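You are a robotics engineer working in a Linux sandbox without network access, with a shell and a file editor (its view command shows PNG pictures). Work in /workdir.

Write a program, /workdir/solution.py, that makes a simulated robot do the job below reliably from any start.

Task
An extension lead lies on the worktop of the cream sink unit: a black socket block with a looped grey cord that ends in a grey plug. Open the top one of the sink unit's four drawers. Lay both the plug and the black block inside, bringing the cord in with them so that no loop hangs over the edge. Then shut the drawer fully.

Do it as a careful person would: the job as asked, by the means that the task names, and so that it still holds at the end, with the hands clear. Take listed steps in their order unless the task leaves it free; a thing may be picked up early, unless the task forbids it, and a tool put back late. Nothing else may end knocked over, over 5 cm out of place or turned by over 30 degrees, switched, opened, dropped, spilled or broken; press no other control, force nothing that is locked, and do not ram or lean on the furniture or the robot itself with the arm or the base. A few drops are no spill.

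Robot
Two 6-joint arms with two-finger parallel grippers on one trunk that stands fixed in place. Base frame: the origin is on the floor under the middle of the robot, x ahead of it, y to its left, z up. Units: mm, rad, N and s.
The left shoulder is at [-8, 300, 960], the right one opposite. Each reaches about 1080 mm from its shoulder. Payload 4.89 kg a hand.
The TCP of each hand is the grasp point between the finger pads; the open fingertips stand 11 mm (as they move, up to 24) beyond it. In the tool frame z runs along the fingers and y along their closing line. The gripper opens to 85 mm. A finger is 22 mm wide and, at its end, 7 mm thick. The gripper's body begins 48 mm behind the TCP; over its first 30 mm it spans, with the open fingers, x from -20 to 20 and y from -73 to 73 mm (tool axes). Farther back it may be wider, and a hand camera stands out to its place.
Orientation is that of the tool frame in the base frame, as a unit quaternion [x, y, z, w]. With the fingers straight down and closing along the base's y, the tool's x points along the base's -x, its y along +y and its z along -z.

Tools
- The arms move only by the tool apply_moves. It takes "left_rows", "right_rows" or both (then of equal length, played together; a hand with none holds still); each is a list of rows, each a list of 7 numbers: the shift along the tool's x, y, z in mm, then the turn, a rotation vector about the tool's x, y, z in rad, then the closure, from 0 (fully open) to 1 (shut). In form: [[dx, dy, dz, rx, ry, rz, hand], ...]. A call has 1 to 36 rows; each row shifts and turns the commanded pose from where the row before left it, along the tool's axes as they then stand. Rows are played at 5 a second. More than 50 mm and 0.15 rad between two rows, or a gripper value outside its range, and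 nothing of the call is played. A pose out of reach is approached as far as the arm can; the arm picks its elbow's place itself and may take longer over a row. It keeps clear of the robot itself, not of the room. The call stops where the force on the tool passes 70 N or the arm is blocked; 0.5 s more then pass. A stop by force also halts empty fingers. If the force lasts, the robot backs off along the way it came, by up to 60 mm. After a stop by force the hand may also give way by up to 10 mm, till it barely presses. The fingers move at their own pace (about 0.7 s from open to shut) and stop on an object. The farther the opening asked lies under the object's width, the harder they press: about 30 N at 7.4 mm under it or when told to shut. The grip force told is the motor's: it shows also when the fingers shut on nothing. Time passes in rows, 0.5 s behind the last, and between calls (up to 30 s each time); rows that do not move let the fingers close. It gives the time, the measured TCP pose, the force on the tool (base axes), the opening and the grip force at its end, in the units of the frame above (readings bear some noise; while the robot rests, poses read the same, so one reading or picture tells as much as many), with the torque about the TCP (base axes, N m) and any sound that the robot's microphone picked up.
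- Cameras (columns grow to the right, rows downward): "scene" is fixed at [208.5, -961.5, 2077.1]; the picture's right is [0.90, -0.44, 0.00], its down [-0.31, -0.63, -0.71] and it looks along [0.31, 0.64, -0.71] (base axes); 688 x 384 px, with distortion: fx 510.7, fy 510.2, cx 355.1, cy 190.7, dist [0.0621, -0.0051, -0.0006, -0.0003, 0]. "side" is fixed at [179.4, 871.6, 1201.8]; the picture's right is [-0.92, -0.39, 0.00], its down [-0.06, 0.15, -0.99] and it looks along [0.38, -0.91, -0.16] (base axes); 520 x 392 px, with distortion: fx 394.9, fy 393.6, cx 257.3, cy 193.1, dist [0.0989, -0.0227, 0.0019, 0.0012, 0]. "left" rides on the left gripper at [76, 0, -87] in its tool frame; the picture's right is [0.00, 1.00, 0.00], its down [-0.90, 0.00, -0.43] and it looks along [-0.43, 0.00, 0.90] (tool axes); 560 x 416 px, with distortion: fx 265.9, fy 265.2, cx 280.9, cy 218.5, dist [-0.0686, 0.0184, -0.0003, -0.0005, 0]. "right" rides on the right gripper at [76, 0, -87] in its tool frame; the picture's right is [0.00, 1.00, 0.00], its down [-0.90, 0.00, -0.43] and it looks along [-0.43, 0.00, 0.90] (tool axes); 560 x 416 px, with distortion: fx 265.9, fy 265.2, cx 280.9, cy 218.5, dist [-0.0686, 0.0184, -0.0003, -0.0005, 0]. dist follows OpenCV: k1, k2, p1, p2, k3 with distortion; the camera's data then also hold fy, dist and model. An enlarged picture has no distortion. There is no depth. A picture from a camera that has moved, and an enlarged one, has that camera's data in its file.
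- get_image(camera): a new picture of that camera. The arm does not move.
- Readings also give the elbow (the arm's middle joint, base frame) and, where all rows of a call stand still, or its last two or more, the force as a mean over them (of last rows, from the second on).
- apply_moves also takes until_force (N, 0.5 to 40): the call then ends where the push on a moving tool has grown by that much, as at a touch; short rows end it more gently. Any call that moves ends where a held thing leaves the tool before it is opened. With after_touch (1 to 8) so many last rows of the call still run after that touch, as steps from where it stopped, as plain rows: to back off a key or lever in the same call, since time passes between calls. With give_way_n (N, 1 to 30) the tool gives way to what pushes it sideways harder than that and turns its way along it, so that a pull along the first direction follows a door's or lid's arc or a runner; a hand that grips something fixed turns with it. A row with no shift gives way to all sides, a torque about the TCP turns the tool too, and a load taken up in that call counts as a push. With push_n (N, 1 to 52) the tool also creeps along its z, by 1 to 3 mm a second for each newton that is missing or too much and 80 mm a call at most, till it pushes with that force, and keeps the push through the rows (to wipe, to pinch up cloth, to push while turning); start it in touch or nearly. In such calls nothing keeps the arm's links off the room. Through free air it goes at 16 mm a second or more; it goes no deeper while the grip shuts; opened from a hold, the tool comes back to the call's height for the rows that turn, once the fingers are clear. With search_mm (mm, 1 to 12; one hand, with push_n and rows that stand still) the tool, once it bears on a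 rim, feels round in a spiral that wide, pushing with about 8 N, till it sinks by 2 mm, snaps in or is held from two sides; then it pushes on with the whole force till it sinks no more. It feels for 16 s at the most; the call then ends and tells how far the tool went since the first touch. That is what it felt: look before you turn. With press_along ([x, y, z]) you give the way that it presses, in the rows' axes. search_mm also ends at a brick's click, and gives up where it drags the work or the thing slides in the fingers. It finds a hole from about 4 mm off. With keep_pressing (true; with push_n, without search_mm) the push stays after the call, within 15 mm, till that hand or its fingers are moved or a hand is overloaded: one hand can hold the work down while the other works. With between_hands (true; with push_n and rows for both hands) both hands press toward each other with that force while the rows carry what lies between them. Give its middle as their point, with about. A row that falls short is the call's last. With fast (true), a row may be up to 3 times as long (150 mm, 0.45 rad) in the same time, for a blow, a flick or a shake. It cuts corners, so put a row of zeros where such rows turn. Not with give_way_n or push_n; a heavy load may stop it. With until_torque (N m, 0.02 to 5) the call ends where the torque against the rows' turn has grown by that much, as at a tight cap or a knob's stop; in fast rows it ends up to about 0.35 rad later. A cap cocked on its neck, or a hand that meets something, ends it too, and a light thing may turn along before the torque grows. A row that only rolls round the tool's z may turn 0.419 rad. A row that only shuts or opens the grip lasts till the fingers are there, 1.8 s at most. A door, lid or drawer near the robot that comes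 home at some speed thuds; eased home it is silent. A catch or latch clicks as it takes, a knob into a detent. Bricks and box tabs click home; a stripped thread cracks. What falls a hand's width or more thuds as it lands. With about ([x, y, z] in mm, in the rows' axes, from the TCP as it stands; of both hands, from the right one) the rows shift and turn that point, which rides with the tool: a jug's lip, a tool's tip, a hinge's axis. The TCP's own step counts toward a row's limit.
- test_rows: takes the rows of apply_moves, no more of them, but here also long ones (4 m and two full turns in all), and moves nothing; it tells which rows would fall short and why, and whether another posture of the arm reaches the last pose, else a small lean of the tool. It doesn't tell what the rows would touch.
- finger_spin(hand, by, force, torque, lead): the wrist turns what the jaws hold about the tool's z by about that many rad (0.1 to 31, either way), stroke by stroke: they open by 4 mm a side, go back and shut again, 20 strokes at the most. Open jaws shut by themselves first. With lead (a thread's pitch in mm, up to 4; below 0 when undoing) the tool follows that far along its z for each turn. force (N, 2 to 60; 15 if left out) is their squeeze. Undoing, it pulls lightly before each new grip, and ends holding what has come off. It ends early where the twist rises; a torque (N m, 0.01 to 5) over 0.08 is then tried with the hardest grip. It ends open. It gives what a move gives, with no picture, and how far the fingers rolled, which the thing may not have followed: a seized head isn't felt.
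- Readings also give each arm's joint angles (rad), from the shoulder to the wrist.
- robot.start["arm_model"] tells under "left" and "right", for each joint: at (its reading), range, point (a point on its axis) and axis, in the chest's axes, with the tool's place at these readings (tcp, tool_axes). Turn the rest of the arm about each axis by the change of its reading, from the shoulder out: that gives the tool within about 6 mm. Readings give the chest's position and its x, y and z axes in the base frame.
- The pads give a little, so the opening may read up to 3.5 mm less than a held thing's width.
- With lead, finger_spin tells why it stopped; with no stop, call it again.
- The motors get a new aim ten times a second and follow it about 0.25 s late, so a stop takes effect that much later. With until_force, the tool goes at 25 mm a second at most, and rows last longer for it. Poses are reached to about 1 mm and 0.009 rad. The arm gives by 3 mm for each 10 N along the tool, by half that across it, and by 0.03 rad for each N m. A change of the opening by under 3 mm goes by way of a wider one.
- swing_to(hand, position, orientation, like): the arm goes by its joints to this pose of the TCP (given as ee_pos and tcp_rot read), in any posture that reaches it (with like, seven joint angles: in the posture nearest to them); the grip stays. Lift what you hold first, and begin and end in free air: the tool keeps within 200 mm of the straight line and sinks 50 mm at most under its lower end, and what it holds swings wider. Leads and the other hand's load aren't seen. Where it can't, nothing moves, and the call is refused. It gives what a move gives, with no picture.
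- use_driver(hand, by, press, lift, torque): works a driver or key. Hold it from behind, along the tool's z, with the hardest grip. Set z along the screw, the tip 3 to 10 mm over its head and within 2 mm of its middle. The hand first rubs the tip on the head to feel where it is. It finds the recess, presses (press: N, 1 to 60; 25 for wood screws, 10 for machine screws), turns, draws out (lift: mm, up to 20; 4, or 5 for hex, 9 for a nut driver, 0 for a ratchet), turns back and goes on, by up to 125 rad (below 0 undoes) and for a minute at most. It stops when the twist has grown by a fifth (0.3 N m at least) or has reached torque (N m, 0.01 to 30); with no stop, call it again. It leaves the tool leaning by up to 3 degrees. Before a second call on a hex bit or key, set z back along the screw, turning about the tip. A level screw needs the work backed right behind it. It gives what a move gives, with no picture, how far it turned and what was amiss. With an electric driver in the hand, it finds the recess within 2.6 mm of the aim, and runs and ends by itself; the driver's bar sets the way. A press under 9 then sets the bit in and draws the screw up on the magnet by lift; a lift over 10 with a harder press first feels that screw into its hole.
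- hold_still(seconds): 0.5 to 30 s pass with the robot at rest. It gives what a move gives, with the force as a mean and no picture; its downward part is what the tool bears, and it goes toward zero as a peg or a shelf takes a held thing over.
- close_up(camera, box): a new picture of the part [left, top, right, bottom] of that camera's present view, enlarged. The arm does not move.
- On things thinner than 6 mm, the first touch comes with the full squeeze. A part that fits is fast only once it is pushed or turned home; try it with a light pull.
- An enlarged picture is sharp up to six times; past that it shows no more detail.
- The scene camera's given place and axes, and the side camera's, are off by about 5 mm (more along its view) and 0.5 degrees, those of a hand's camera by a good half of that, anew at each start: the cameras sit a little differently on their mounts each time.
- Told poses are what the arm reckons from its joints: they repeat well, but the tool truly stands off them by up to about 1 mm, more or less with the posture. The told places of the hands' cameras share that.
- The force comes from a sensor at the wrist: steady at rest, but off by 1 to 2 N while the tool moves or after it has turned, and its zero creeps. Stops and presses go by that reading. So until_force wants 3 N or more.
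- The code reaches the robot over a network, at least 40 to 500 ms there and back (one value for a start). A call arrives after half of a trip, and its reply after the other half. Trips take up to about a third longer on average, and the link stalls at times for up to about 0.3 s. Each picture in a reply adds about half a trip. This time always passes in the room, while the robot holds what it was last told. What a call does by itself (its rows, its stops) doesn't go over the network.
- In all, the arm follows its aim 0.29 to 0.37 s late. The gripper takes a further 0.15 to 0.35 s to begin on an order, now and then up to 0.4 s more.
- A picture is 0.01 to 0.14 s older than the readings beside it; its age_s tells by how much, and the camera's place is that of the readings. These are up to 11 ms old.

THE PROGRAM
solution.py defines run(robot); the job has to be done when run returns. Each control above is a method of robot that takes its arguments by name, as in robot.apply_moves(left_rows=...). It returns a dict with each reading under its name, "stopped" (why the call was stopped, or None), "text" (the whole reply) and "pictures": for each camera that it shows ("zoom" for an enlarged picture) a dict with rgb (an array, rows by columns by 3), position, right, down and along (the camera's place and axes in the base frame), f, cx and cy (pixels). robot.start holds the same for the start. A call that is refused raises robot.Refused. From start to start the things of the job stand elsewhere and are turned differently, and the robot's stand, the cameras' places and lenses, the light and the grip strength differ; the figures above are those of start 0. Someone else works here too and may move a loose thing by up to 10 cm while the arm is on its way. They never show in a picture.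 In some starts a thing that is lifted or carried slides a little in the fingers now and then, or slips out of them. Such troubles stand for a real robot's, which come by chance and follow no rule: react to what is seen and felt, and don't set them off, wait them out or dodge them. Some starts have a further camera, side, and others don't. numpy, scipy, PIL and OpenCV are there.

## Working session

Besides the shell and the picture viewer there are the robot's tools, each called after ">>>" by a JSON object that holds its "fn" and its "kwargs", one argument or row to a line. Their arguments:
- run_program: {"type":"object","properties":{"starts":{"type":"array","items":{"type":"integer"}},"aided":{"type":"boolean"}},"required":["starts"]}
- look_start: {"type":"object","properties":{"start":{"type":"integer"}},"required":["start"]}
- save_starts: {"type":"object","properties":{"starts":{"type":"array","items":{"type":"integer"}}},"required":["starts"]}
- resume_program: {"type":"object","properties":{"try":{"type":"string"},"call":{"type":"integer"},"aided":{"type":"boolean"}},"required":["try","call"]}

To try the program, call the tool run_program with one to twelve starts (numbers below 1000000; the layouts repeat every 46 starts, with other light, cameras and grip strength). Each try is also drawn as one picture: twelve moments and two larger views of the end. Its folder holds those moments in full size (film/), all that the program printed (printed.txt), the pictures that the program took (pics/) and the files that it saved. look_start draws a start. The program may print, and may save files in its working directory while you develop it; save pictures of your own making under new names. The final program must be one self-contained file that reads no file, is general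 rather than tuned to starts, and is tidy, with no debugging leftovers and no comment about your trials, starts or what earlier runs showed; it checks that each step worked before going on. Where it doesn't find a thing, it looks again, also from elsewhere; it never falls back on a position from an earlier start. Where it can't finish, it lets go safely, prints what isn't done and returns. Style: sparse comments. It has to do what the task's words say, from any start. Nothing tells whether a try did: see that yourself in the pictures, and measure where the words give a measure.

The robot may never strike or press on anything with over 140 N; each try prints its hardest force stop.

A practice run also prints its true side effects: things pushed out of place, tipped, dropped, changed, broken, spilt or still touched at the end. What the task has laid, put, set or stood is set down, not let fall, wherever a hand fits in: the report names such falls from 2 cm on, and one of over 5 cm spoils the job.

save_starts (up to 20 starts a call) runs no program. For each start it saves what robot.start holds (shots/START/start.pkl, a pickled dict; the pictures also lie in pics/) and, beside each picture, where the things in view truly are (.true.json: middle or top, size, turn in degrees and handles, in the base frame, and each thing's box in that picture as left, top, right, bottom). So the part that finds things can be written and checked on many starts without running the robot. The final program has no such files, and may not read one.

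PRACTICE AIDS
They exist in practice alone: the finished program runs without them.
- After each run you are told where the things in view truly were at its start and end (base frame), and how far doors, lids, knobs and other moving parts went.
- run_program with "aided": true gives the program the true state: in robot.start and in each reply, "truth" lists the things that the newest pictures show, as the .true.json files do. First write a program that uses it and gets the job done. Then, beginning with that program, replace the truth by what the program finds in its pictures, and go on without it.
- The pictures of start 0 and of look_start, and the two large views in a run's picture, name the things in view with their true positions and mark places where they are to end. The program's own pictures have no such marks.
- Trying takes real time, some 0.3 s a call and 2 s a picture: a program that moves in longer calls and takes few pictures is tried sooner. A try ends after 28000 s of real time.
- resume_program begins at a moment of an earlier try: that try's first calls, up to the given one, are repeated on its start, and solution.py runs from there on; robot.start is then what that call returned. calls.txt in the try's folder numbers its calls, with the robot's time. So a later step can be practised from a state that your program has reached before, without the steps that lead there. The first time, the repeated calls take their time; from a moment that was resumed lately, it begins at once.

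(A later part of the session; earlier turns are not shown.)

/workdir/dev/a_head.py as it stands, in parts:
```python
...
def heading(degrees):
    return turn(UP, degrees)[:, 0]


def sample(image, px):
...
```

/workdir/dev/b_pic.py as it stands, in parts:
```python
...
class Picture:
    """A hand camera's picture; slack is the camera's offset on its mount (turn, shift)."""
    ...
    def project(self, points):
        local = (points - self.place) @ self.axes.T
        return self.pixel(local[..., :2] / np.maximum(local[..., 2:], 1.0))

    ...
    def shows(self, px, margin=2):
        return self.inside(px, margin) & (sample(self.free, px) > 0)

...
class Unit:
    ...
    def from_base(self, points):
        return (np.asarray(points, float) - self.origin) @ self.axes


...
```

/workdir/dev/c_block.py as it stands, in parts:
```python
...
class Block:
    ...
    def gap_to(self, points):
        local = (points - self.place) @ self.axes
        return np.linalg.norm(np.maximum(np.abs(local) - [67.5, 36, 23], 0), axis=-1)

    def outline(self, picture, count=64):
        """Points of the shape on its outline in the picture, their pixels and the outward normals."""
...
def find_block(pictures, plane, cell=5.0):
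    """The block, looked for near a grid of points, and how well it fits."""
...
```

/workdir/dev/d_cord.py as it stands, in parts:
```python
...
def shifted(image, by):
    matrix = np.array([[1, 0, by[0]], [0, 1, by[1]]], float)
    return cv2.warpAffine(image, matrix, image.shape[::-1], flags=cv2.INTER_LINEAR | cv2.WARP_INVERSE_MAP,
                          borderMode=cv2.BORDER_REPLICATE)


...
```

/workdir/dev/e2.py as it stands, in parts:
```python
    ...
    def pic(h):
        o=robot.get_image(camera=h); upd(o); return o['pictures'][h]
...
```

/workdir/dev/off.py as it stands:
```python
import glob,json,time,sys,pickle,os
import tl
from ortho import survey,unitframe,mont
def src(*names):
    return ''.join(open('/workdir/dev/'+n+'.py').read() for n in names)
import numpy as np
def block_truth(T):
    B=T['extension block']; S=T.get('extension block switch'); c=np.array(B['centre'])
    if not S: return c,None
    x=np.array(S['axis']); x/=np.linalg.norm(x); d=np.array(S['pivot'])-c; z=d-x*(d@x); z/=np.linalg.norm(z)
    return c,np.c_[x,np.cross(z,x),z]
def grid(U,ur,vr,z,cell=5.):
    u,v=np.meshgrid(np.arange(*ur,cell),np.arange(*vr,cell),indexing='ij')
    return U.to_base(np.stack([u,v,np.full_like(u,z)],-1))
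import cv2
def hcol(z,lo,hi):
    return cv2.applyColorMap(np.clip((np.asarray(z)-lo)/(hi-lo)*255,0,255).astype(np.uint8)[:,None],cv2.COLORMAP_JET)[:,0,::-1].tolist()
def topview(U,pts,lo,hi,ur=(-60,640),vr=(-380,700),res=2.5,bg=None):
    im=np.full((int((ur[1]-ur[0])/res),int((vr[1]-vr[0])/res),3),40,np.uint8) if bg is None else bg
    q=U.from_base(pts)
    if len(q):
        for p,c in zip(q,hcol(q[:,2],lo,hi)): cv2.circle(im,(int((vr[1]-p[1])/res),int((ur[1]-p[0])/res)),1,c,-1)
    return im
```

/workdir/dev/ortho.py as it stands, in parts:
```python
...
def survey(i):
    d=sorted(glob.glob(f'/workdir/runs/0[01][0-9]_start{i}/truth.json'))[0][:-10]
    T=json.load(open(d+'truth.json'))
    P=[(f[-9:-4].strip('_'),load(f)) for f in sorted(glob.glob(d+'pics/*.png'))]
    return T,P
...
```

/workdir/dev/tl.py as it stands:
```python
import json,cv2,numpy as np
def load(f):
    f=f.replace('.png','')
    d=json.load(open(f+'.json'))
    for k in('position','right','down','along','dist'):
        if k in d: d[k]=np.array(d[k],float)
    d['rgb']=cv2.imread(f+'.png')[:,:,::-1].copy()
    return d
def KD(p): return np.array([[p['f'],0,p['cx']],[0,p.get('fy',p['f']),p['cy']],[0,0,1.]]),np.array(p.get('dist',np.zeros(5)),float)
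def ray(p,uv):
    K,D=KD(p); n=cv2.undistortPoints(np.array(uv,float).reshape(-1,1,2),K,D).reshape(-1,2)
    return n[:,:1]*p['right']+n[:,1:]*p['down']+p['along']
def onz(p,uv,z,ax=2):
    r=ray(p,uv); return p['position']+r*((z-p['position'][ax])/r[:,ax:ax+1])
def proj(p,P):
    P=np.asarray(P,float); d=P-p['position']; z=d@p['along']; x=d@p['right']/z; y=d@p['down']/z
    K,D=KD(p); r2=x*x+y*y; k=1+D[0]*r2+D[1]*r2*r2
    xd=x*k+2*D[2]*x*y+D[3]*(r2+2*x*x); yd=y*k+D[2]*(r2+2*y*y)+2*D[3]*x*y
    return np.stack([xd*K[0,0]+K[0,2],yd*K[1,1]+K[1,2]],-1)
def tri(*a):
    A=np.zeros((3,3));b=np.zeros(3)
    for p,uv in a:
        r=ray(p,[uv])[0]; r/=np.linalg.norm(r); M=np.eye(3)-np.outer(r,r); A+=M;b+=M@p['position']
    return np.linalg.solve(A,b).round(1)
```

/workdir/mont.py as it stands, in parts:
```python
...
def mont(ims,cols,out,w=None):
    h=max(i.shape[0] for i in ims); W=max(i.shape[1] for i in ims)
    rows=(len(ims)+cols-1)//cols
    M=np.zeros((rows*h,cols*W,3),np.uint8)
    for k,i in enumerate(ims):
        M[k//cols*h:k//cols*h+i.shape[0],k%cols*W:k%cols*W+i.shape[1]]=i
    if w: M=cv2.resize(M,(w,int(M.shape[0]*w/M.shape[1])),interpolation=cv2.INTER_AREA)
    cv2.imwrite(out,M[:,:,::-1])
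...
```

View /workdir/v/m.png

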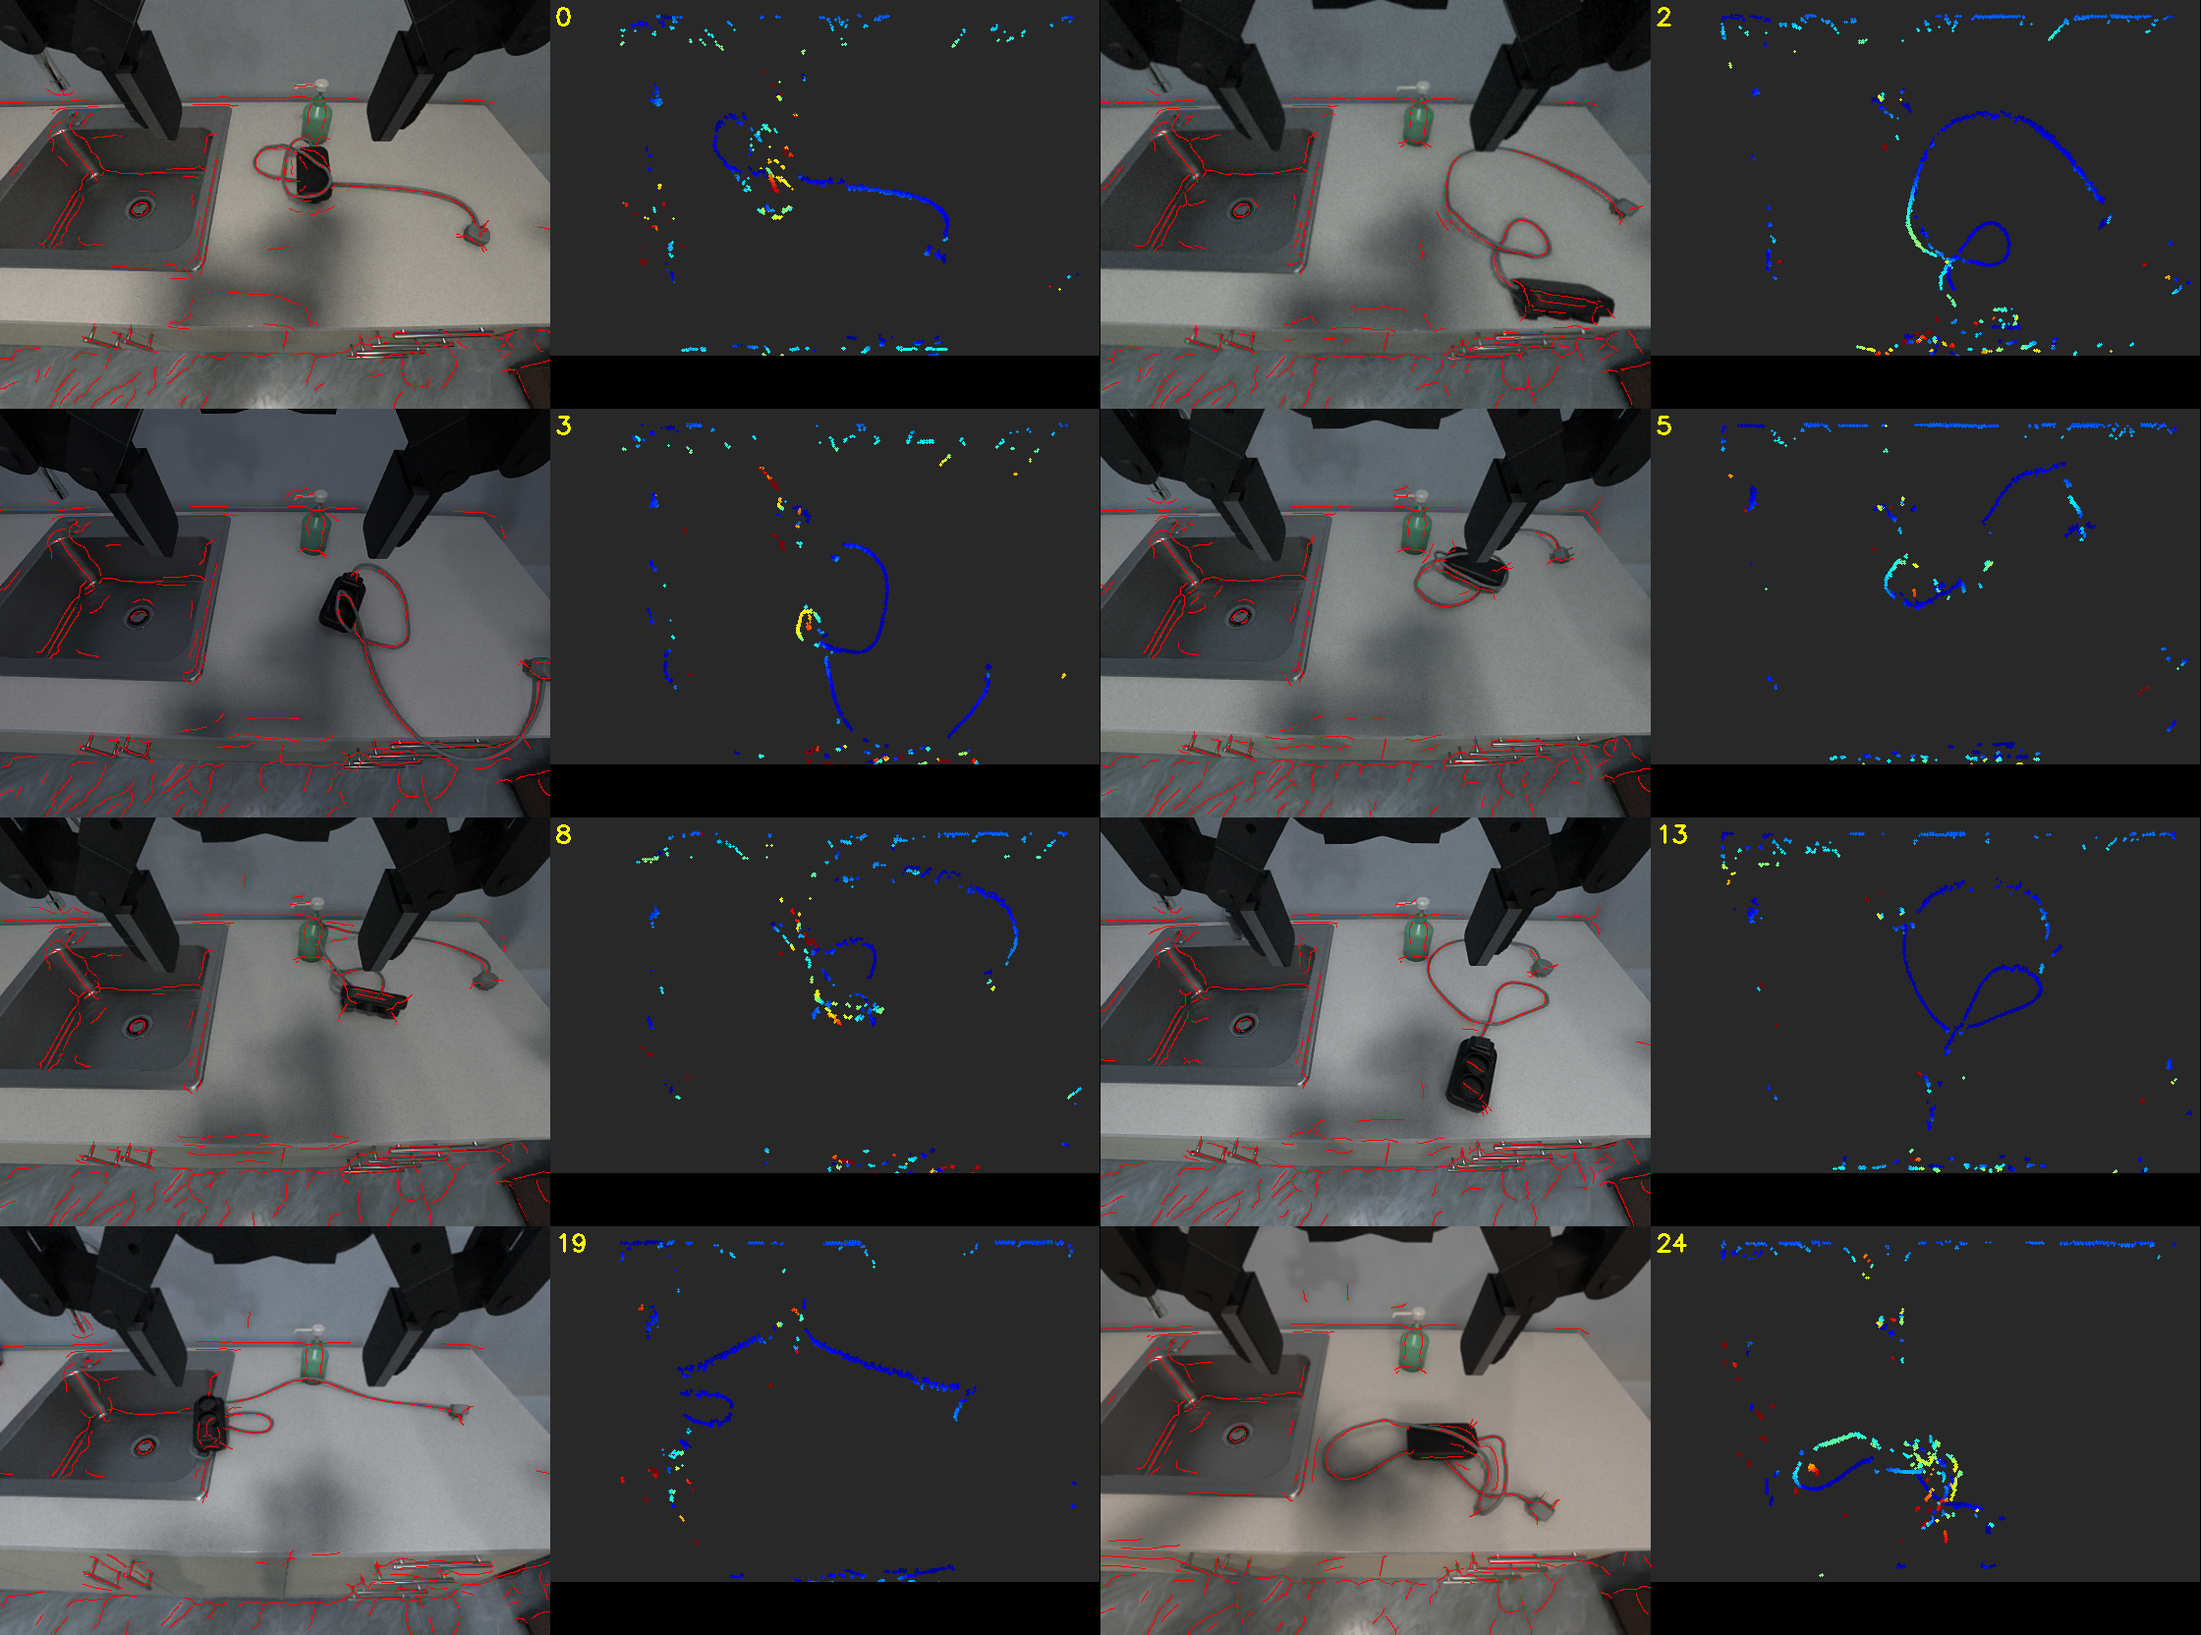

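```bash
cd /workdir/dev; cat > e_plug.py <<'E'


# ---------------------------------------------------------------- the plug

def disc(radius):
    return cv2.getStructuringElement(cv2.MORPH_ELLIPSE, (2 * int(radius) + 1,) * 2)


def plug_map(pictures, plane, cell, on_ground, hidden=lambda picture, points: False):
    """How much each point of a level grid looks like the middle of a small grey thing with a sharp outline."""
    total, count = 0, 0
    for picture in pictures:
        px = picture.project(plane)
        shown = picture.shows(px) & ~np.asarray(hidden(picture, plane), bool)
        view = cv2.GaussianBlur(sample(picture.log, px), (0, 0), 0.8)
        colour = cv2.GaussianBlur(sample(picture.rgb, px).astype(np.float32), (0, 0), 2) + 5
        ground = on_ground(picture, plane) & shown
        if not ground.any():
            continue
        around = np.where(ground, view, np.median(view[ground]))
        around = cv2.morphologyEx(around, cv2.MORPH_CLOSE, disc(38 / cell))
        darker = np.clip(cv2.erode(around - view, disc(7 / cell)) / 0.12, 0, 1)
        down, right = np.gradient(view)
        sharp = cv2.GaussianBlur(view, (0, 0), 8 / cell)
        down, right = down - np.gradient(sharp, axis=0), right - np.gradient(sharp, axis=1)
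        ring = 0
        for a in np.arange(12) * np.pi / 6:
            rise = (right * np.cos(a) + down * np.sin(a)).astype(np.float32) / cell
            rise = np.where(ground, rise, np.abs(rise)) * shown
            reach = [shifted(rise, np.array([np.cos(a), np.sin(a)]) * r / cell) for r in np.arange(11, 30, cell)]
            ring = ring + np.clip(np.max(reach, 0) / 0.012, 0, 1) / 12
        grey = (view > -1.3) & (colour[..., 1] < 1.3 * colour[..., 0])
        shown = cv2.erode(shown.astype(np.uint8), disc(20 / cell))
        total, count = total + ring ** 2 * darker * grey * shown, count + shown
    return cv2.GaussianBlur((total / (count + 0.7)).astype(np.float32), (0, 0), 4 / cell)
E
cat > t9.py <<'E'
from off import *
exec(src('a_head','b_pic','c_block','d_cord','e_plug'))
np.set_printoptions(precision=1,suppress=True,linewidth=200)
cal=pickle.load(open('cal.pkl','rb'))
ims=[]
for i in range(46):
    T,P=survey(i); U=Unit(*cal[i][0])
    pics=[Picture(p,n,cal[i][1][n]) for n,p in P[4:] if n in HANDS]
    def ground(pic,p):
        q=U.from_base(pic.place+(p-pic.place)*((910-pic.place[2])/(p[...,2:]-pic.place[2])))
        return (q[...,0]>2)&(q[...,0]<590)&(q[...,1]>-316)&(q[...,1]<452)
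    pl=grid(U,(-60,620),(-380,500),931,2.5)
    t=time.time(); m=plug_map(pics,pl,2.5,ground); c=np.array(T['extension plug']['centre'])
    d=np.linalg.norm((pl-c)[...,:2],axis=2)
    k=np.unravel_index(np.argmax(m*(d<30)),m.shape); k2=np.unravel_index(np.argmax(m*(d>45)),m.shape)
    print(i,'%.2f %.2f'%(m[k],m[k2]),pl[k]-c,U.from_base(pl[k2]),'%.1fs'%(time.time()-t),'!!!' if m[k2]>0.7*m[k] else '')
E
python3 t9.py
```

```text
0 0.82 0.64 [1.2 1.2 1. ] [392.5 322.5 931. ] 1.3s !!!
1 0.71 0.63 [ 5.7 -4.2  1. ] [-32.5 -12.5 931. ] 0.8s !!!
2 0.73 0.63 [ 4.5 -7.1  3. ] [-25.  -12.5 931. ] 0.7s !!!
3 0.71 0.74 [-0.1 -6.7  1. ] [-32.5 -62.5 931. ] 0.8s !!!
4 0.60 0.63 [-16.6  -5.4   3. ] [135. 120. 931.] 0.9s !!!
5 0.64 0.61 [16.5 -2.3 -9. ] [-37.5  12.5 931. ] 0.8s !!!
6 0.61 0.65 [ 4.2 -5.4  0. ] [ -37.5 -282.5  931. ] 0.6s !!!
7 0.73 0.66 [ 4.2 -4.   0. ] [-30.  -82.5 931. ] 0.9s !!!
8 0.52 0.63 [-3.9  2.6  0. ] [-27.5 -65.  931. ] 0.7s !!!
9 0.63 0.76 [ 3.1 -3.9  1. ] [335. 290. 931.] 0.7s !!!
10 0.69 0.71 [ 7.6 -7.2  0. ] [260. 445. 931.] 0.8s !!!
11 0.59 0.59 [-14.1  26.3   1. ] [-30.  -72.5 931. ] 0.6s !!!
12 0.67 0.78 [ 5.5 -5.1  0. ] [212.5 465.  931. ] 0.7s !!!
13 0.58 0.61 [-11.1  -4.3  -0. ] [-35.  10. 931.] 0.7s !!!
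14 0.69 0.60 [-10.9   7.3   0. ] [-40.   -2.5 931. ] 0.6s !!!
15 0.60 0.62 [ 6.3 -4.8  1. ] [-25.  -77.5 931. ] 0.5s !!!
16 0.58 0.63 [  3.7 -19.8  -1. ] [-32.5   2.5 931. ] 0.6s !!!
17 0.59 0.75 [2.3 0.  0. ] [-17.5 310.  931. ] 0.7s !!!
18 0.55 0.60 [ 9.4 -4.9  0. ] [-30.  -62.5 931. ] 0.8s !!!
19 0.70 0.78 [ 5.8 -0.4  4. ] [172.5 465.  931. ] 0.8s !!!
20 0.57 0.59 [-14.4   6.6   1. ] [-30. -60. 931.] 0.8s !!!
21 0.74 0.73 [ 3.7 -5.1  3. ] [-35. 105. 931.] 0.8s !!!
22 0.64 0.67 [ 7.5 -7.9 -2. ] [187.5 335.  931. ] 0.6s !!!
23 0.56 0.65 [-8.1  4.2  0. ] [ 112.5 -330.   931. ] 0.7s !!!
24 0.75 0.63 [-7.  -1.4 -9. ] [ 75. 130. 931.] 0.7s !!!
25 0.56 0.58 [-14.5  -2.    1. ] [-40.  -5. 931.] 0.7s !!!
26 0.55 0.63 [-13.   -0.9   0. ] [-35.  -17.5 931. ] 0.7s !!!
27 0.61 0.64 [ 0.8 -5.4  1. ] [ -25. -280.  931.] 0.7s !!!
28 0.70 0.60 [ 4.5 -6.7  1. ] [ 120. -335.  931.] 0.7s !!!
29 0.70 0.65 [ 4.2 -0.8  1. ] [-37.5 -77.5 931. ] 0.7s !!!
30 0.67 0.52 [ 4.2 -0.3  5. ] [442.5 497.5 931. ] 0.7s !!!
31 0.70 0.55 [-16.  -23.5   1. ] [ -30. -295.  931.] 0.7s !!!
32 0.71 0.74 [3.7 0.6 4. ] [265. 350. 931.] 0.7s !!!
33 0.75 0.66 [ 3.3 -1.7  4. ] [ -37.5 -280.   931. ] 0.7s !!!
34 0.57 0.62 [ 2.8 -7.8 -0. ] [-32.5 -17.5 931. ] 0.7s !!!
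35 0.56 0.55 [-9.2 -4.4  0. ] [282.5 142.5 931. ] 0.7s !!!
36 0.67 0.65 [4.2 0.3 5. ] [330.  497.5 931. ] 0.7s !!!
37 0.64 0.61 [-10.9 -22.3   1. ] [-35.  -67.5 931. ] 0.7s !!!
38 0.57 0.67 [-0.7 -0.8  1. ] [ 107.5 -327.5  931. ] 0.7s !!!
39 0.65 0.65 [ 4.1 -2.5  3. ] [ -42.5 -277.5  931. ] 0.7s !!!
40 0.69 0.62 [ 3.  -0.5  5. ] [-35.  10. 931.] 0.7s !!!
41 0.78 0.63 [ 1.1  5.9 -1. ] [-35.  10. 931.] 0.7s !!!
42 0.66 0.61 [ 2.  -2.4  5. ] [-32.5 -72.5 931. ] 0.7s !!!
43 0.57 0.65 [-16.  13.  -0.] [ 47.5 120.  931. ] 0.7s !!!
44 0.68 0.70 [ 3.4 -2.6  1. ] [ 102.5 -335.   931. ] 0.7s !!!
45 0.69 0.66 [ 3.6 -4.8  0. ] [-35.  -57.5 931. ] 0.6s !!!
```

```bash
cd /workdir/dev; cat > t10.py <<'E'
from off import *
exec(src('a_head','b_pic','c_block','d_cord','e_plug'))
cal=pickle.load(open('cal.pkl','rb'))
ims=[]
for i in map(int,sys.argv[1:]):
    T,P=survey(i); U=Unit(*cal[i][0])
    pics=[Picture(p,n,cal[i][1][n]) for n,p in P[4:] if n in HANDS]
    c=np.array(T['extension plug']['centre']); q=U.from_base(c)
    pl=grid(U,(q[0]-90,q[0]+90),(q[1]-90,q[1]+90),931,1)[::-1,::-1][:180,:180]
    for p in pics:
        px=p.project(pl); v=sample(p.rgb,px).astype(float); v=np.clip(v*200/np.percentile(v,90),0,255)*p.shows(px)[...,None]; ims.append(v.astype(np.uint8))
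    cv2.putText(ims[-6],str(i),(5,25),0,0.8,(255,255,0),2)
mont(ims,12,'/workdir/v/m.png')
E
python3 t10.py 4 7 21 41 5 8 11 13 16 20 23 24 25 31 37 43
```

```text
(no output)
```

View /workdir/v/m.png

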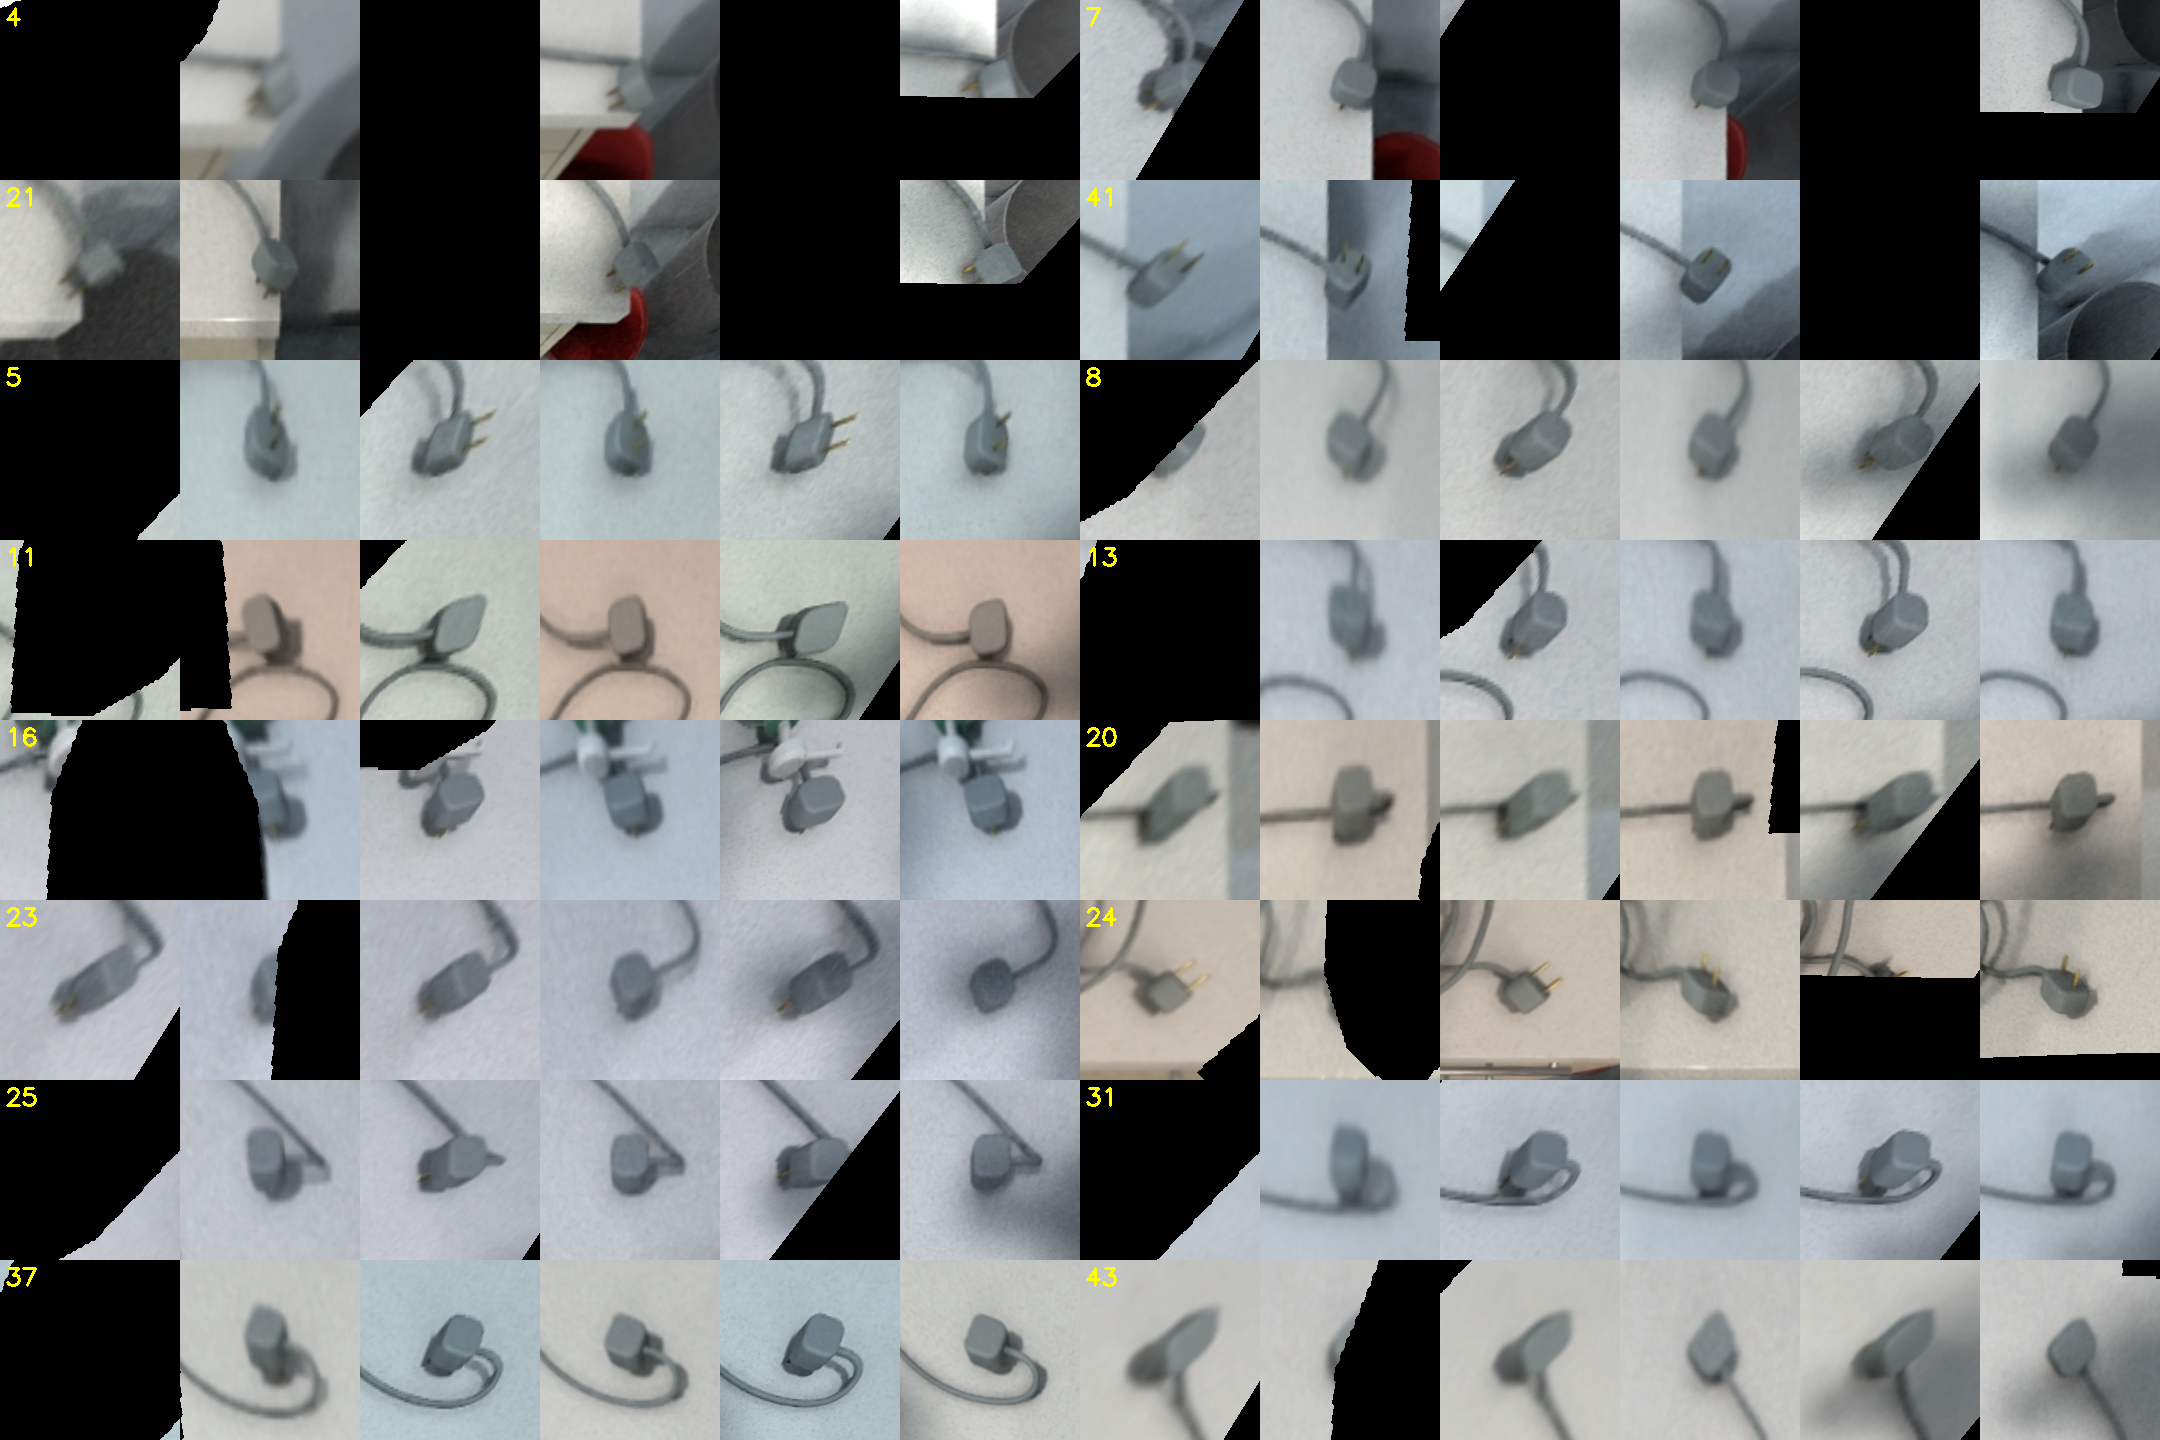

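```bash
cd /workdir/dev; cat > e_plug.py <<'E'


# ---------------------------------------------------------------- the plug

def disc(radius):
    return cv2.getStructuringElement(cv2.MORPH_ELLIPSE, (2 * int(radius) + 1,) * 2)


def plug_map(pictures, plane, cell, on_ground, hidden=lambda picture, points: False):
    """How much each point of a level grid looks like the middle of a small grey thing on a light ground."""
    darks = []
    for picture in pictures:
        px = picture.project(plane)
        shown = picture.shows(px) & ~np.asarray(hidden(picture, plane), bool)
        view = cv2.GaussianBlur(sample(picture.log, px), (0, 0), 0.8)
        colour = cv2.GaussianBlur(sample(picture.rgb, px).astype(np.float32), (0, 0), 1.5) + 5
        ground = on_ground(picture, plane) & shown
        if not ground.any():
            continue
        nearest = ndimage.distance_transform_edt(~ground, return_distances=False, return_indices=True)
        around = np.where(ground, view, cv2.dilate(view * ground - 9 * ~ground, disc(30 / cell))[tuple(nearest)])
        around = cv2.morphologyEx(around.astype(np.float32), cv2.MORPH_CLOSE, disc(40 / cell))
        coloured = cv2.dilate((colour[..., 1] > 1.35 * colour[..., 0]).astype(np.uint8), disc(8 / cell))
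        dark = np.clip((around - view - 0.03) / 0.17, 0, 1) * (view > -1.35) * (coloured == 0)
        darks.append(np.where(ground, dark, np.nan))
    darks = np.array(darks)
    count = np.isfinite(darks).sum(0)
    dark = np.nan_to_num((np.fmin.reduce(darks) + np.nansum(darks, 0) / np.maximum(count, 1)) / 2)
    known = (count >= 2).astype(np.float32)

    def mean_in(inner, outer, prior):
        y, x = np.mgrid[-int(outer / cell):int(outer / cell) + 1, -int(outer / cell):int(outer / cell) + 1]
        kernel = ((np.hypot(x, y) * cell >= inner) & (np.hypot(x, y) * cell <= outer)).astype(np.float32)
        total, area = (cv2.filter2D(image.astype(np.float32), -1, kernel / kernel.sum(),
                                    borderType=cv2.BORDER_CONSTANT) for image in (dark * known, known))
        return total / np.maximum(area, prior)

    return mean_in(0, 17, 0.5) - 0.8 * mean_in(30, 45, 0.2)
E
cat > t9.py <<'E'
from off import *
exec(src('a_head','b_pic','c_block','d_cord','e_plug'))
np.set_printoptions(precision=1,suppress=True,linewidth=200)
cal=pickle.load(open('cal.pkl','rb'))
ims=[]
for i in range(46):
    T,P=survey(i); U=Unit(*cal[i][0])
    pics=[Picture(p,n,cal[i][1][n]) for n,p in P[4:] if n in HANDS]
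    B,sc=find_block(pics,grid(U,(-40,620),(-340,560),933))
    def ground(pic,p):
        q=U.from_base(pic.place+(p-pic.place)*((910-pic.place[2])/(p[...,2:]-pic.place[2])))
        return (q[...,0]>0)&(q[...,0]<600)&(q[...,1]>-318)&(q[...,1]<452)
    pl=grid(U,(-60,620),(-380,500),931,2.5)
    t=time.time(); m=plug_map(pics,pl,2.5,ground)*(B.gap_to(pl)>18); c=np.array(T['extension plug']['centre'])
    d=np.linalg.norm((pl-c)[...,:2],axis=2)
    k=np.unravel_index(np.argmax(m*(d<30)),m.shape); k2=np.unravel_index(np.argmax(m*(d>45)),m.shape)
    w=np.clip(m-0.7*m[k],0,1)*(np.linalg.norm(pl-pl[k],axis=2)<25); e=np.average(pl.reshape(-1,3),0,w.ravel()+1e-12)
    print(i,'%.2f %.2f'%(m[k],m[k2]),(e-c)@U.axes,U.from_base(pl[k2]),'%.1fs'%(time.time()-t),'!!!' if m[k2]>0.7*m[k] else '')
E
python3 t9.py
```

```text
0 0.88 0.62 [-1.5  1.6  1. ] [392.5 325.  931. ] 0.4s !!!
1 0.88 0.70 [ 5.1 -3.   1. ] [165. 220. 931.] 0.5s !!!
2 0.87 0.68 [ 3.5 -4.6  3. ] [132.5  97.5 931. ] 0.4s !!!
3 0.88 0.64 [-2.2 -6.3  1. ] [172.5 162.5 931. ] 0.4s !!!
4 0.66 0.64 [13.5  7.9  3. ] [  52.5 -187.5  931. ] 0.4s !!!
5 0.79 0.68 [ 2.2  2.9 -9. ] [505.  -87.5 931. ] 0.4s !!!
6 0.85 0.59 [ 2.3 -4.9  0. ] [217.5 265.  931. ] 0.3s 
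7 0.85 0.57 [1.2 0.1 0. ] [ 182.5 -297.5  931. ] 0.4s 
8 0.81 0.70 [ 2.3 -3.5  0. ] [365. 170. 931.] 0.4s !!!
9 0.83 0.83 [ 2.5 -6.   1. ] [337.5 290.  931. ] 0.4s !!!
10 0.89 0.56 [ 2.8 -5.   0. ] [ 125. -250.  931.] 0.4s 
11 0.70 0.53 [-0.6  0.2  1. ] [475.   92.5 931. ] 0.4s !!!
12 0.85 0.62 [ 4.6 -5.1  0. ] [247.5 412.5 931. ] 0.4s !!!
13 0.80 0.68 [ 1.7 -4.3  0. ] [470. -55. 931.] 0.4s !!!
14 0.82 0.66 [ 4.6 -3.   0. ] [315.    2.5 931. ] 0.4s !!!
15 0.85 0.40 [ 3.9 -2.6  1. ] [312.5  42.5 931. ] 0.4s 
16 0.76 0.68 [ 3.2 -1.4 -1. ] [420.  312.5 931. ] 0.4s !!!
17 0.82 0.70 [ 0.2 -2.1  0. ] [ 35. 285. 931.] 0.4s !!!
18 0.83 0.55 [-0.8 -1.8  0. ] [135.  302.5 931. ] 0.4s 
19 0.84 0.63 [3.6 0.5 4. ] [400.  177.5 931. ] 0.4s !!!
20 0.76 0.67 [ 6.7 -9.9  1. ] [435. 120. 931.] 0.4s !!!
21 0.66 0.66 [-3.4  7.3  3. ] [212.5 120.  931. ] 0.4s !!!
22 0.85 0.65 [ 7.5 -7.7 -2. ] [247.5 445.  931. ] 0.4s !!!
23 0.80 0.65 [ 2.9 -4.7  0. ] [285.  107.5 931. ] 0.4s !!!
24 0.88 0.72 [ 0.1  5.4 -9. ] [ 77.5 127.5 931. ] 0.4s !!!
25 0.74 0.56 [ 1.6 -2.9  1. ] [170.  147.5 931. ] 0.4s !!!
26 0.82 0.67 [ 2.5 -2.6  0. ] [402.5 -95.  931. ] 0.4s !!!
27 0.85 0.52 [-2.  -1.7  1. ] [310. 175. 931.] 0.4s 
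28 0.87 0.57 [ 5.7 -5.3  1. ] [382.5 147.5 931. ] 0.3s 
29 0.87 0.59 [ 4.2 -2.1  1. ] [360. 175. 931.] 0.3s 
30 0.72 0.66 [-5.6  2.6  5. ] [ 272.5 -212.5  931. ] 0.3s !!!
31 0.71 0.56 [ 8.  -6.4  1. ] [247.5 315.  931. ] 0.3s !!!
32 0.86 0.73 [ 3.4 -0.7  4. ] [262.5 350.  931. ] 0.3s !!!
33 0.89 0.75 [ 5.2 -0.6  4. ] [282.5 227.5 931. ] 0.3s !!!
34 0.81 0.74 [-0.4 -5.3  0. ] [487.5 237.5 931. ] 0.3s !!!
35 0.78 0.69 [-3.6 -1.9  0. ] [282.5 132.5 931. ] 0.4s !!!
36 0.82 0.66 [ 2.2 -0.1  5. ] [335. 430. 931.] 0.3s !!!
37 0.84 0.67 [ 3.5 -2.7  1. ] [242.5 317.5 931. ] 0.3s !!!
38 0.84 0.62 [-0.9 -1.6  1. ] [137.5  -5.  931. ] 0.4s !!!
39 0.85 0.51 [ 4.5 -4.   3. ] [137.5 -12.5 931. ] 0.4s 
40 0.82 0.67 [1.9 1.6 5. ] [437.5  87.5 931. ] 0.4s !!!
41 0.59 0.63 [10.4 38.4 -1. ] [ 242.5 -295.   931. ] 0.4s !!!
42 0.84 0.63 [3.2 0.7 5. ] [470.  35. 931.] 0.4s !!!
43 0.75 0.56 [-19.7   1.7   0. ] [220.   -7.5 931. ] 0.4s !!!
44 0.85 0.60 [ 2.7 -3.8  1. ] [ 40.  80. 931.] 0.4s !!!
45 0.90 0.55 [ 3.  -6.4  0. ] [257.5 257.5 931. ] 0.4s 
```

```bash
cd /workdir/dev; python3 - <<'E'
s=open('e_plug.py').read()
s=s.replace("""    known = (count >= 2).astype(np.float32)
""","""    known = (count >= 2).astype(np.float32)
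    dark = cv2.morphologyEx(np.where(known > 0, dark, 1).astype(np.float32), cv2.MORPH_OPEN, disc(12.5 / cell))
""")
open('e_plug.py','w').write(s)
E
sed -i 's/500),931,2.5/500),935,2.5/; s/^    B,sc=.*/    B=Block(*BL[i])/; s/^ims=\[\]/BL=pickle.load(open("bl.pkl","rb"))/' t9.py
python3 - <<'E'
from off import *
exec(src('a_head','b_pic','c_block'))
cal=pickle.load(open('cal.pkl','rb')); BL={}
np.set_printoptions(precision=1,suppress=True,linewidth=200)
E=[]
for i in range(46):
    T,P=survey(i); U=Unit(*cal[i][0]); c,R=block_truth(T)
    pics=[Picture(p,n,cal[i][1][n]) for n,p in P[4:] if n in HANDS]
    B,sc=find_block(pics,grid(U,(-40,620),(-340,500),933)); BL[i]=(B.place,B.axes)
    ang=lambda a,b:np.degrees(np.arccos(np.clip(a@b,-1,1)))
    e=np.r_[sc,U.axes.T@(B.place-c),ang(B.axes[:,2],UP)-T['extension block']['tilt'],ang(B.axes[:,0]*[1,1,0]/np.hypot(*B.axes[:2,0]),heading(T['extension block']['yaw']))]
    if np.abs(e[1:4]).max()>4 or np.abs(e[4:]).max()>7: print(i,e)
    else: E.append(e)
print(np.mean(E,0),np.std(E,0))
pickle.dump(BL,open('bl.pkl','wb'))
E
python3 t9.py
```

```text
5 [   0.5    3.    -3.6    9.6 -161.7    5.6]
10 [  0.4  -4.6   0.   -4.   17.1 170.3]
19 [  0.4   3.    0.6 -16.1 158.4 179.4]
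36 [   0.2 -304.7 -959.8  178.2 -107.    60.3]
38 [ 0.4  4.9 -4.1 -0.8  3.4  0.6]
41 [  0.6   1.8  -0.2  -3.9  -1.3 179.3]
45 [ 0.6 -3.5 -3.5  0.3 23.1  0.1]
[ 0.7 -0.  -0.6 -0.2  0.4  0.4] [0.1 1.  0.8 0.8 1.4 0.4]
0 0.90 0.47 [-3.2  3.1  5. ] [-12.5 280.  935. ] 0.4s 
1 0.92 0.53 [ 3.9 -1.9  5. ] [ 175.  -302.5  935. ] 0.4s 
2 0.71 0.33 [ 1.3 -3.   7. ] [130.   97.5 935. ] 0.4s 
3 0.91 0.30 [-3.7 -4.9  5. ] [160.  152.5 935. ] 0.4s 
4 0.72 0.41 [6.7 7.7 7. ] [  50.  -192.5  935. ] 0.4s 
5 0.84 0.52 [ 2.4  3.4 -5. ] [497.5 -95.  935. ] 0.4s 
6 0.90 0.32 [ 0.7 -3.8  4. ] [212.5 265.  935. ] 0.4s 
7 0.85 0.46 [1.3 0.5 4. ] [ 167.5 -305.   935. ] 0.4s 
8 0.85 0.63 [ 1.4 -3.   4. ] [362.5 170.  935. ] 0.4s !!!
9 0.84 0.51 [ 2.3 -4.7  5. ] [335.  287.5 935. ] 0.4s 
10 0.93 0.51 [ 2.  -3.8  4. ] [242.5 442.5 935. ] 0.4s 
11 0.70 0.40 [-3.8  1.4  5. ] [ -7.5 200.  935. ] 0.4s 
12 0.89 0.35 [ 4.3 -4.5  4. ] [245.  407.5 935. ] 0.4s 
13 0.81 0.44 [ 3.8 -3.7  4. ] [-12.5 142.5 935. ] 0.4s 
14 0.85 0.60 [ 1.  -0.9  4. ] [310.   5. 935.] 0.4s !!!
15 0.88 0.27 [ 1.8 -1.1  5. ] [  65. -305.  935.] 0.4s 
16 0.77 0.49 [3.2 0.4 3. ] [-12.5 142.5 935. ] 0.4s 
17 0.86 0.49 [-1.9 -1.   4. ] [-10. 140. 935.] 0.4s 
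18 0.87 0.46 [-3.4 -0.4  4. ] [-10. 285. 935.] 0.4s 
19 0.89 0.41 [1.4 2.2 8. ] [172.5 447.5 935. ] 0.4s 
20 0.81 0.40 [ 1.5 -3.6  5. ] [540. 260. 935.] 0.4s 
21 0.64 0.53 [-5.7  7.5  7. ] [  80. -305.  935.] 0.4s !!!
22 0.88 0.41 [ 6.4 -6.3  2. ] [245. 445. 935.] 0.4s 
23 0.85 0.36 [ 1.5 -4.2  4. ] [280. 110. 935.] 0.4s 
24 0.91 0.39 [-1.9  6.9 -5. ] [ 72.5 130.  935. ] 0.4s 
25 0.78 0.29 [ 1.9 -3.6  5. ] [167.5 147.5 935. ] 0.4s 
26 0.86 0.50 [ 2.  -2.4  4. ] [-12.5 140.  935. ] 0.4s 
27 0.89 0.27 [-4.5 -0.   5. ] [  7.5 417.5 935. ] 0.4s 
28 0.91 0.34 [ 4.5 -4.   5. ] [375.  147.5 935. ] 0.4s 
29 0.91 0.36 [ 2.8 -2.1  5. ] [ -7.5 202.5 935. ] 0.4s 
30 0.70 0.39 [-12.3  -1.2   9. ] [ 275. -195.  935.] 0.4s 
31 0.75 0.24 [ 4.5 -4.5  5. ] [245.  317.5 935. ] 0.4s 
32 0.89 0.55 [2.4 0.5 8. ] [282.5 292.5 935. ] 0.4s 
33 0.92 0.50 [3.3 0.9 8. ] [280. 225. 935.] 0.4s 
34 0.85 0.40 [-2.6 -3.   4. ] [312.5  55.  935. ] 0.4s 
35 0.77 0.47 [-3.5 -1.8  4. ] [277.5 135.  935. ] 0.4s 
36 0.86 0.55 [0.4 0.9 9. ] [327.5 445.  935. ] 0.4s 
37 0.87 0.30 [ 1.2 -2.6  5. ] [235.  327.5 935. ] 0.4s 
38 0.87 0.28 [-3.1 -0.1  5. ] [137.5  -2.5 935. ] 0.4s 
39 0.89 0.22 [ 2.9 -2.9  7. ] [152.5 215.  935. ] 0.4s 
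40 0.85 0.47 [-0.8  3.2  9. ] [435.   77.5 935. ] 0.4s 
41 0.45 0.57 [ 3.3 38.2  3. ] [-12.5 142.5 935. ] 0.4s !!!
42 0.88 0.32 [0.2 2.9 9. ] [462.5  22.5 935. ] 0.4s 
43 0.61 0.35 [-24.4   4.3   4. ] [ 352.5 -172.5  935. ] 0.4s 
44 0.89 0.46 [ 1.1 -2.6  5. ] [ -7.5  27.5 935. ] 0.4s 
45 0.94 0.26 [ 2.3 -5.2  4. ] [ -2.5 362.5 935. ] 0.4s 
```

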